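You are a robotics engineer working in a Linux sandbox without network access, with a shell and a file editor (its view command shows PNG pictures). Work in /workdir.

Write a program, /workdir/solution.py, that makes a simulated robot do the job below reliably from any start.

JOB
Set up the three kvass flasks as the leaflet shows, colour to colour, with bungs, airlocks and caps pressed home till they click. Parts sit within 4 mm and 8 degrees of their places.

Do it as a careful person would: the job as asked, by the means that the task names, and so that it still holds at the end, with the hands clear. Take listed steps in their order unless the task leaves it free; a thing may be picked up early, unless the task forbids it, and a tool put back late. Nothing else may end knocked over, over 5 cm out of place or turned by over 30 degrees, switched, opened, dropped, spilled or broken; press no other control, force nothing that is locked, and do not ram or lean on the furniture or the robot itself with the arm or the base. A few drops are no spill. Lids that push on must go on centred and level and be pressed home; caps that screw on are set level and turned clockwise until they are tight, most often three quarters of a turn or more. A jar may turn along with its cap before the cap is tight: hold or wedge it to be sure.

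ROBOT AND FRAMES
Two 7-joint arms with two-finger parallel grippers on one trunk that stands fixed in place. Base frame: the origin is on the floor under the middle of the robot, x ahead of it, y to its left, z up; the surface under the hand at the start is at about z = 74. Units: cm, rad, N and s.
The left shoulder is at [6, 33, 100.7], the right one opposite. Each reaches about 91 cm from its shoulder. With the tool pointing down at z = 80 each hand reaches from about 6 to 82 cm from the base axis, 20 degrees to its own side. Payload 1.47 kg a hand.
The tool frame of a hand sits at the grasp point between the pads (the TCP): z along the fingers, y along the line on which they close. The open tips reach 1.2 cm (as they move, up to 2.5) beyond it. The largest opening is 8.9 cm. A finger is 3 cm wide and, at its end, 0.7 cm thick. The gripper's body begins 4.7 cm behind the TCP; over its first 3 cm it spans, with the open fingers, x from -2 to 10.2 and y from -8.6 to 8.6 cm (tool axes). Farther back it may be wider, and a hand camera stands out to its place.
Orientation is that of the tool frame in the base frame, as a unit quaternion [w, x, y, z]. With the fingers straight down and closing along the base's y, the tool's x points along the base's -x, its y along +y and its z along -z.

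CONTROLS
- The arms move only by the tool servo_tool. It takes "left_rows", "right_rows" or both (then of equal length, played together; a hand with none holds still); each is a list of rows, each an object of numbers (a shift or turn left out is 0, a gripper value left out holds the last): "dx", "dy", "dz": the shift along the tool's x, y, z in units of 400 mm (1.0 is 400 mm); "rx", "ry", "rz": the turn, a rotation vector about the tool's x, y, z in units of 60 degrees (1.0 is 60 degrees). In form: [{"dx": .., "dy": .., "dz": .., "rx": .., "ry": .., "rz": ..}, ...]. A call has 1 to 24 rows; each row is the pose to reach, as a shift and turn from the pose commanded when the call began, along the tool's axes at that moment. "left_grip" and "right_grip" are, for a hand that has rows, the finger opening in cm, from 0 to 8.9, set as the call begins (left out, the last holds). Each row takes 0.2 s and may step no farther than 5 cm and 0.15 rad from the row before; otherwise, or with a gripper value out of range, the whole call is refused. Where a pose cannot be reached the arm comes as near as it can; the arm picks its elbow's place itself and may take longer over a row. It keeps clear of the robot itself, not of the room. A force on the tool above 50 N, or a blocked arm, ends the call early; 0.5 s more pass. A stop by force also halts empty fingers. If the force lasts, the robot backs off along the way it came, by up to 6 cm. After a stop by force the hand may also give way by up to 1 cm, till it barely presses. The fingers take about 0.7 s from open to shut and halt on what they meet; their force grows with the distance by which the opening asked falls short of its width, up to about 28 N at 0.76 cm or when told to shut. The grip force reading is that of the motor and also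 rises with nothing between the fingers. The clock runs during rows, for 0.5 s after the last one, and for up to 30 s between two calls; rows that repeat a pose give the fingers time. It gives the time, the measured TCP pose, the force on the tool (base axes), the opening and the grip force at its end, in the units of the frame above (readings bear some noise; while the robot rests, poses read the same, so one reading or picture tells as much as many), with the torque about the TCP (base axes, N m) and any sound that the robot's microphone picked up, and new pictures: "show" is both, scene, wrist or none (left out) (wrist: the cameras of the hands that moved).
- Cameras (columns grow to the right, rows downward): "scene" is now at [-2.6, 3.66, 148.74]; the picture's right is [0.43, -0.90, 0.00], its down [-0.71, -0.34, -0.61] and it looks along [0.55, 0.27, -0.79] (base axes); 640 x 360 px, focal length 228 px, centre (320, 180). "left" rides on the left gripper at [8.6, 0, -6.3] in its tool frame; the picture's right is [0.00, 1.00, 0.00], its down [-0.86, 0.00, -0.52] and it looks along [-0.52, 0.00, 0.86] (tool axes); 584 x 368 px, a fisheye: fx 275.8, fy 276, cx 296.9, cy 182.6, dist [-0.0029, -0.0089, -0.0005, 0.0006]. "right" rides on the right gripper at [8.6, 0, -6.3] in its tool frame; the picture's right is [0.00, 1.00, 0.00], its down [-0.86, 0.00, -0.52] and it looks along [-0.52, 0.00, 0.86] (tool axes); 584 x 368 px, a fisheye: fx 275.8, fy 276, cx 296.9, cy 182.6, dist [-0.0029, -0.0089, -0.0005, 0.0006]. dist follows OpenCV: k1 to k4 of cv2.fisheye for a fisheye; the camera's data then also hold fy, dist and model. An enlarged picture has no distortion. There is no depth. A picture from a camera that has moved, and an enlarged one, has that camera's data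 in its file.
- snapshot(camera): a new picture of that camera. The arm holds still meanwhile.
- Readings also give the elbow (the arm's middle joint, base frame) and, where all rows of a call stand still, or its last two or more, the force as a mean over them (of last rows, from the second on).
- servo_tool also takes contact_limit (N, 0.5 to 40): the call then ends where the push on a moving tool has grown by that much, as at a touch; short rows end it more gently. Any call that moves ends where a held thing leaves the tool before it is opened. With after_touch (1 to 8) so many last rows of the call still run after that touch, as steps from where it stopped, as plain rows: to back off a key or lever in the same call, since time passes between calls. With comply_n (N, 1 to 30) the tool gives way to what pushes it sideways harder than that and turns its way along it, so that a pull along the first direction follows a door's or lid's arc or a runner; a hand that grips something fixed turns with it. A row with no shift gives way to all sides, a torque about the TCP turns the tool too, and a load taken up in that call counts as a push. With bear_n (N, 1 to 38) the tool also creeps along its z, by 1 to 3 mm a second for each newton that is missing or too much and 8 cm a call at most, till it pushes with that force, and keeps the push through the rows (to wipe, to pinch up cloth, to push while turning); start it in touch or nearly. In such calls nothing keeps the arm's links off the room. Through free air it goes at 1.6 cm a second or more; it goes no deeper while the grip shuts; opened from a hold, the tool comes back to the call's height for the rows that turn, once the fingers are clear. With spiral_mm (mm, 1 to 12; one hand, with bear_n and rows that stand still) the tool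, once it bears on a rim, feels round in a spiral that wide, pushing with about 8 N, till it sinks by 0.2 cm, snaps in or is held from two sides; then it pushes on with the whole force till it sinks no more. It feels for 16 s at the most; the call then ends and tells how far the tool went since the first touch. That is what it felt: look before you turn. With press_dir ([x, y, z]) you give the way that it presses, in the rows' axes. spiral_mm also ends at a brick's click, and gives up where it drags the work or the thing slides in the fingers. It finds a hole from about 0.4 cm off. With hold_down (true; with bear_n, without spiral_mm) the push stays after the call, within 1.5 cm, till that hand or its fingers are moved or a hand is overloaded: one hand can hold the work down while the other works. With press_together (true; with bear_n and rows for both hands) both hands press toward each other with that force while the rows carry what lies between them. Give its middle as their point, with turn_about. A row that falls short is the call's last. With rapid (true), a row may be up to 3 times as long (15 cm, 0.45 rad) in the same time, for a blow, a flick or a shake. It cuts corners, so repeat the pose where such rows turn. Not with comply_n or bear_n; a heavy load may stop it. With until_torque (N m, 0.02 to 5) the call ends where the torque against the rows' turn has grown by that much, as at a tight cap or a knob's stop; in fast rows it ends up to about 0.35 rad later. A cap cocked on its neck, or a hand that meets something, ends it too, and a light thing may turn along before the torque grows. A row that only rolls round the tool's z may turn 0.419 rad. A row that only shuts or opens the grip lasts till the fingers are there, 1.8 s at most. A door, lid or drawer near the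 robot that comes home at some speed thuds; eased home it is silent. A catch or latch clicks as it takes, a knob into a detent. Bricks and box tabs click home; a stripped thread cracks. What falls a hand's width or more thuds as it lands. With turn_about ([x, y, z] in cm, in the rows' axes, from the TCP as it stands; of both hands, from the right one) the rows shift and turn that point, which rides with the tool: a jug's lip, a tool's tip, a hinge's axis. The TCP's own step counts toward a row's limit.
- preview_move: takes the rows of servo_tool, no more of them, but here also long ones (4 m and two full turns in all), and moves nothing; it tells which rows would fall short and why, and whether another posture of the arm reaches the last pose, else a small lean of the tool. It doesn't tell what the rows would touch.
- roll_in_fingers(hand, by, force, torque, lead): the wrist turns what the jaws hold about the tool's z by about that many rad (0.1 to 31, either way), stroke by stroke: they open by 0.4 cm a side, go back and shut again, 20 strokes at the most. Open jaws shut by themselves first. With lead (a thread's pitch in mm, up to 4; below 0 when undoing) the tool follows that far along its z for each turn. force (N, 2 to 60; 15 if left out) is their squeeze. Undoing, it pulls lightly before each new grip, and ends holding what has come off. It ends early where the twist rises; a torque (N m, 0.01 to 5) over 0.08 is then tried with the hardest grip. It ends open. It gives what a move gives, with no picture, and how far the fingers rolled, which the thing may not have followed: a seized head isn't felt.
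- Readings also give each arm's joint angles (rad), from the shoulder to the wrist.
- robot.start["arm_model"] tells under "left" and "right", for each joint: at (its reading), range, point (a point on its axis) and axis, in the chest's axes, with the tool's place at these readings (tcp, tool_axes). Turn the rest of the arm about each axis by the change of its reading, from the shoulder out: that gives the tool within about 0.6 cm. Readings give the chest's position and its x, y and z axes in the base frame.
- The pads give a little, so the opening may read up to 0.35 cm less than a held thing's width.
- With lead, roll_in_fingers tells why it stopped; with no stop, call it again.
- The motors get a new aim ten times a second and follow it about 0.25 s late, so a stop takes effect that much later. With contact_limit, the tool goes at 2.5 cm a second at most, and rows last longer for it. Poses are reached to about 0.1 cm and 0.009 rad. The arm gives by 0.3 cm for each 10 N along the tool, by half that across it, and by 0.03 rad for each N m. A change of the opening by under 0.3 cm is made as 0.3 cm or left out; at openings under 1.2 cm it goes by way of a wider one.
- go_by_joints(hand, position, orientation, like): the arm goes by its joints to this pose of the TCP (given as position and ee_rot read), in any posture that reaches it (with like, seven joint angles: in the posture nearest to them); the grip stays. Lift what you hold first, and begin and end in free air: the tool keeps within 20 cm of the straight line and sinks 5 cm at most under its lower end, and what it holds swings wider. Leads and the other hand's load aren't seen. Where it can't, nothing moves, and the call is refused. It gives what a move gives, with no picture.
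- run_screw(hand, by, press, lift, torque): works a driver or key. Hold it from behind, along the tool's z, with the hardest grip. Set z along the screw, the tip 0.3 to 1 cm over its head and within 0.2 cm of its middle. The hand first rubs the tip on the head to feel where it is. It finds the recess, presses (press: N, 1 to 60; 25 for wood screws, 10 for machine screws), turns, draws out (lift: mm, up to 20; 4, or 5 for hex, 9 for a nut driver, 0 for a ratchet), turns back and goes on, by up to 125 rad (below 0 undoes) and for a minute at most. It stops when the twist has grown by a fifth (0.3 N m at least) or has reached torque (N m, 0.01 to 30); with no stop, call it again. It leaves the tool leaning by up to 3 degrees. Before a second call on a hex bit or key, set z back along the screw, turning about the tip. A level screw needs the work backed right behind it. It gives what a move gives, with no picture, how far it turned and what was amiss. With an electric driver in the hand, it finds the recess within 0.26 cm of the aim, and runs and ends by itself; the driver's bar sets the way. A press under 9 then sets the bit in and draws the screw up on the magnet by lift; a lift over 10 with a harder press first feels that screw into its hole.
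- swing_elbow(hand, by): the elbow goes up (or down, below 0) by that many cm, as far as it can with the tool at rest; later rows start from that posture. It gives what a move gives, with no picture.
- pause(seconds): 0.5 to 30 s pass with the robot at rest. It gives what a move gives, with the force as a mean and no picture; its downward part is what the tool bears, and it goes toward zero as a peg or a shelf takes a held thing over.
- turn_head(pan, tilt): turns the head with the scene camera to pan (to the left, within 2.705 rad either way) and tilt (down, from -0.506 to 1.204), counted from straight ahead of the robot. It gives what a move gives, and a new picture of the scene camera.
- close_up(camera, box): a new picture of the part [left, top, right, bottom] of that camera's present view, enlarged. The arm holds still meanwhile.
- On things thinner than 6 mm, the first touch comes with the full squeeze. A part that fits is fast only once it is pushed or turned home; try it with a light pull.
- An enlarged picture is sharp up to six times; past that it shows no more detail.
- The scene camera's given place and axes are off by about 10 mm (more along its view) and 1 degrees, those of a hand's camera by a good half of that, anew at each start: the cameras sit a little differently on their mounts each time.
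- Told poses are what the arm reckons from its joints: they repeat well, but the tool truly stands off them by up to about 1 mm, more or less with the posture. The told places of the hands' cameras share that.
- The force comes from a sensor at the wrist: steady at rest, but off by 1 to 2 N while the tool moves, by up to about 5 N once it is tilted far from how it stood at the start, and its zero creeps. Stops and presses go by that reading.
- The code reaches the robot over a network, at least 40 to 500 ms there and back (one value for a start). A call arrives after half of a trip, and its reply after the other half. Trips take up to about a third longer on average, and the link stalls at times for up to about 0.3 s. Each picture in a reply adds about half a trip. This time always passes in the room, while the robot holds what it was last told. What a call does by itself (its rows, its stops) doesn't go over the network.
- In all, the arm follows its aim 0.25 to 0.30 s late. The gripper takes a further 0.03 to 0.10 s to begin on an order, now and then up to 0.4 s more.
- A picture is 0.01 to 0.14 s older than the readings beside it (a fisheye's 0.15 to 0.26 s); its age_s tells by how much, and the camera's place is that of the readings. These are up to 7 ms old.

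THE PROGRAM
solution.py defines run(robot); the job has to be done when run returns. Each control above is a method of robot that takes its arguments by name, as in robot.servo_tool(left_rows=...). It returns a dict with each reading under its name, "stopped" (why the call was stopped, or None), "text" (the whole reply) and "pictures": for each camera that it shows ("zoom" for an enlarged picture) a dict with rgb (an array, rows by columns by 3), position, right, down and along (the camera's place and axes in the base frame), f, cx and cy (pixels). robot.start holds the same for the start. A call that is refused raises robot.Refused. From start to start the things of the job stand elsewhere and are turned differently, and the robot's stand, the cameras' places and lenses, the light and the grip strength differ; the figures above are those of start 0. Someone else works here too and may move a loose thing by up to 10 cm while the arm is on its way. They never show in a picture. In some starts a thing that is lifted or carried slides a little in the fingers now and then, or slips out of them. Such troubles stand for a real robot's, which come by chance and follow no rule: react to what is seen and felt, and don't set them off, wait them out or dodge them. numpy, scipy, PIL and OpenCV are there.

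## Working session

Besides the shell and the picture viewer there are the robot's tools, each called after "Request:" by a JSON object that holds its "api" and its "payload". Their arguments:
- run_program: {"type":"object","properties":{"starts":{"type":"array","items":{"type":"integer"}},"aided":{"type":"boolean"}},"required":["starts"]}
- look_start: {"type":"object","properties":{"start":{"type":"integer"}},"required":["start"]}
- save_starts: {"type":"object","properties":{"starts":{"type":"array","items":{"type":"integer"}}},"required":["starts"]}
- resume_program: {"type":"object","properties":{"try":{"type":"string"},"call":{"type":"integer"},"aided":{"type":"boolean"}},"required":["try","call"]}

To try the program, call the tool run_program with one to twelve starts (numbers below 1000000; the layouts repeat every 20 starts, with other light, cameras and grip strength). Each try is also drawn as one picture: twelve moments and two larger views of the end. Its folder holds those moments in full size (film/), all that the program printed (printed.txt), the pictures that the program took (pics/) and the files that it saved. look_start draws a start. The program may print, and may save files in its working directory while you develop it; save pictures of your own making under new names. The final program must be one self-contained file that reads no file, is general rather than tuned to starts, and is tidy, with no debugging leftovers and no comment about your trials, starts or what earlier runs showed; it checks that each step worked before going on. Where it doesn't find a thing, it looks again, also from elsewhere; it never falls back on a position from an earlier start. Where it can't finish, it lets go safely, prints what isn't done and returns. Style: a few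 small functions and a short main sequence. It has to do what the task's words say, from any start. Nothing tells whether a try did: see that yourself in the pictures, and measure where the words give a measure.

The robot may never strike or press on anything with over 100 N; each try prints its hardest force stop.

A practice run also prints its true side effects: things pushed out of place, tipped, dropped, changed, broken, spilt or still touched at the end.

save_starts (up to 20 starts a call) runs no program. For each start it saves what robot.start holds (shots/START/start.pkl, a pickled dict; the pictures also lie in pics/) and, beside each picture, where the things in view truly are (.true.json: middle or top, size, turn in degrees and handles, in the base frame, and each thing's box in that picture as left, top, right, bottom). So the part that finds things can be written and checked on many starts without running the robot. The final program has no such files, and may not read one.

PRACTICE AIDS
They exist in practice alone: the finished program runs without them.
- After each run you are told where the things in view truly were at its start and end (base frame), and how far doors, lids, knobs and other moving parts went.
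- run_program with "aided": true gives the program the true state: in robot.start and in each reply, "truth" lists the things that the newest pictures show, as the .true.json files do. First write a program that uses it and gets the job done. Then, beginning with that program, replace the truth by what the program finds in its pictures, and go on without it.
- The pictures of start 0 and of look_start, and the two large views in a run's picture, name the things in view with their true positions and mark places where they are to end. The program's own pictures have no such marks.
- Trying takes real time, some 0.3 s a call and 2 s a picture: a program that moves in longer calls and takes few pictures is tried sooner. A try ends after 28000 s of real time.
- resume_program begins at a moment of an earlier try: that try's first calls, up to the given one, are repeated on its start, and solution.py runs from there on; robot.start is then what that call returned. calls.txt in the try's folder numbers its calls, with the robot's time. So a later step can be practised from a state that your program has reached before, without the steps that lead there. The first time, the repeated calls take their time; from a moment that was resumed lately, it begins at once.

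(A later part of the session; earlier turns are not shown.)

View /workdir/runs/030_start102/film.png

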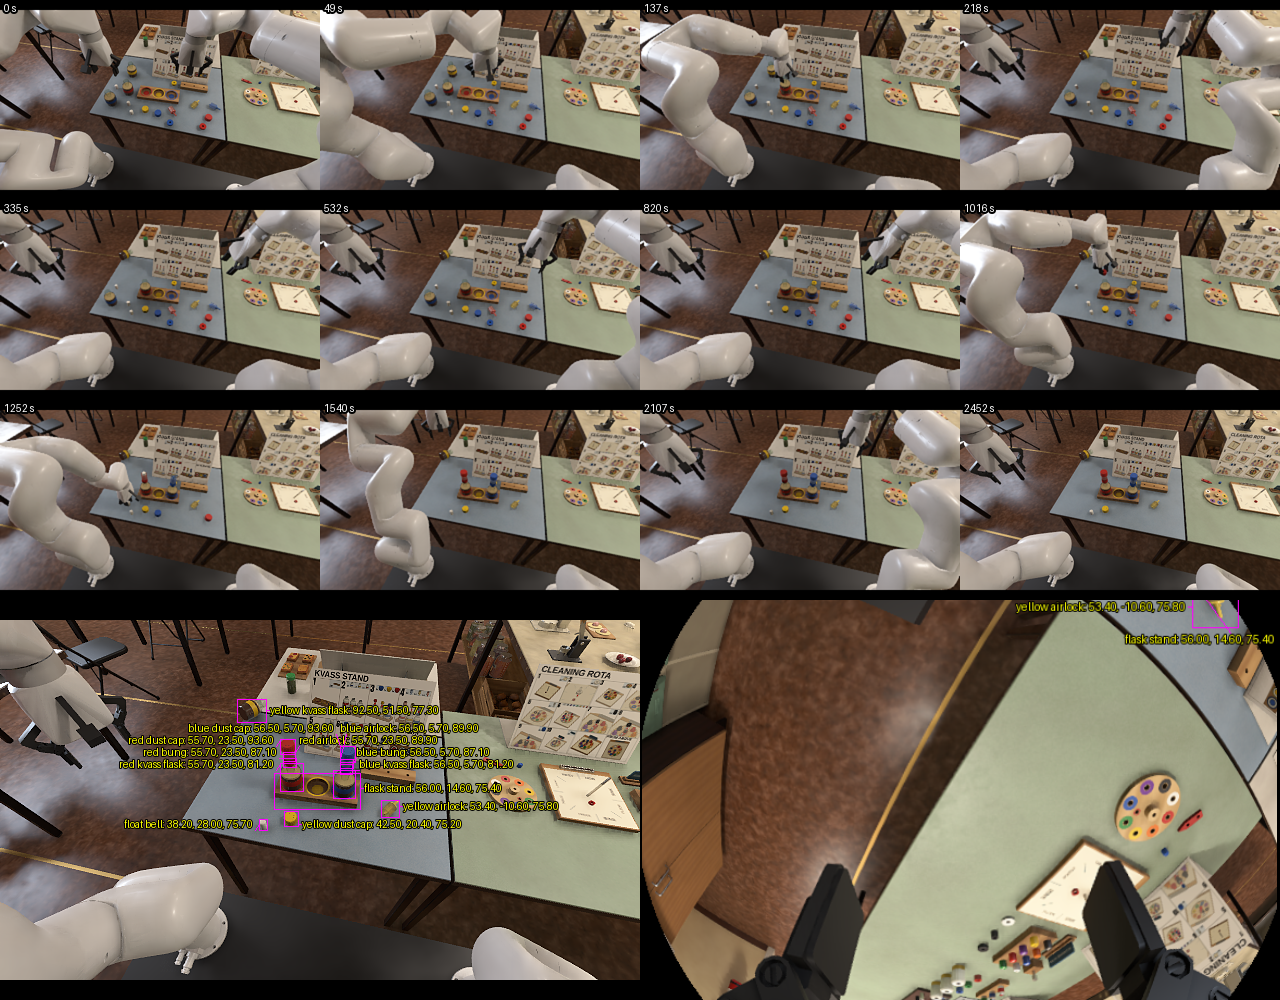

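```bash
cd /workdir && md5sum solution.py solution_v030.py && wc -l solution.py && python3 -m py_compile solution.py && echo compiled && grep -nE "open\(|pickle|imwrite|\.save\(|truth|np\.load|imread" solution.py; tail -n 45 solution.py
```

```text
8ad5906385e6d8cda43dd2a84caf8340  solution.py
8ad5906385e6d8cda43dd2a84caf8340  solution_v030.py
1542 solution.py
compiled
                return print(f"The {goal} is nowhere to be seen.")
            way = choose(arms, scene, ways_to(arms, scene, things, goal))
            if not way:
                for thing in things:
                    thing.trust = 0.0
                raise Trouble("there is no way to take it to its place")
            if way.place is goal:
                return carry(scene, way, colour)
            carry(scene, way)
        except Trouble as trouble:
            print(f"The {goal}: {trouble}.")


def click_home(arms, scene, thing):
    """Presses a part that hasn't clicked yet, from another side each time."""
    for _ in range(4):
        try:
            if thing in scene.unclicked:
                press_with_tips(arms, scene, thing)
        except Trouble as trouble:
            print(f"Pressing the {thing}: {trouble}.")


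def report(scene):
    for colour in COLOURS:
        undone = [*scene.lacking(colour), *(f"no click from the {t.kind}" for t in scene.unclicked if t.colour == colour)]
        print(f"Not done for {colour}: {', '.join(undone)}." if undone else f"The {colour} flask is set up.")


def run(robot):
    """Goes through the leaflet step by step, coming back to whatever had to be left out."""
    arms = [Arm(robot, "left"), Arm(robot, "right")]
    try:
        scene = survey(arms)
    except Trouble as trouble:
        return print(f"Nothing is done: {trouble}.")
    fetch_out(arms, scene)
    for kind, colour in itertools.product(STEPS * 2, COLOURS * 2):
        if scene.lacking(colour)[:1] == (kind,):
            install(arms, scene, kind, colour)
            click_home(arms, scene, scene.stacks[colour][-1])
    for arm in arms:
        with contextlib.suppress(Trouble):
            withdraw(arm, scene)
    report(scene)
```

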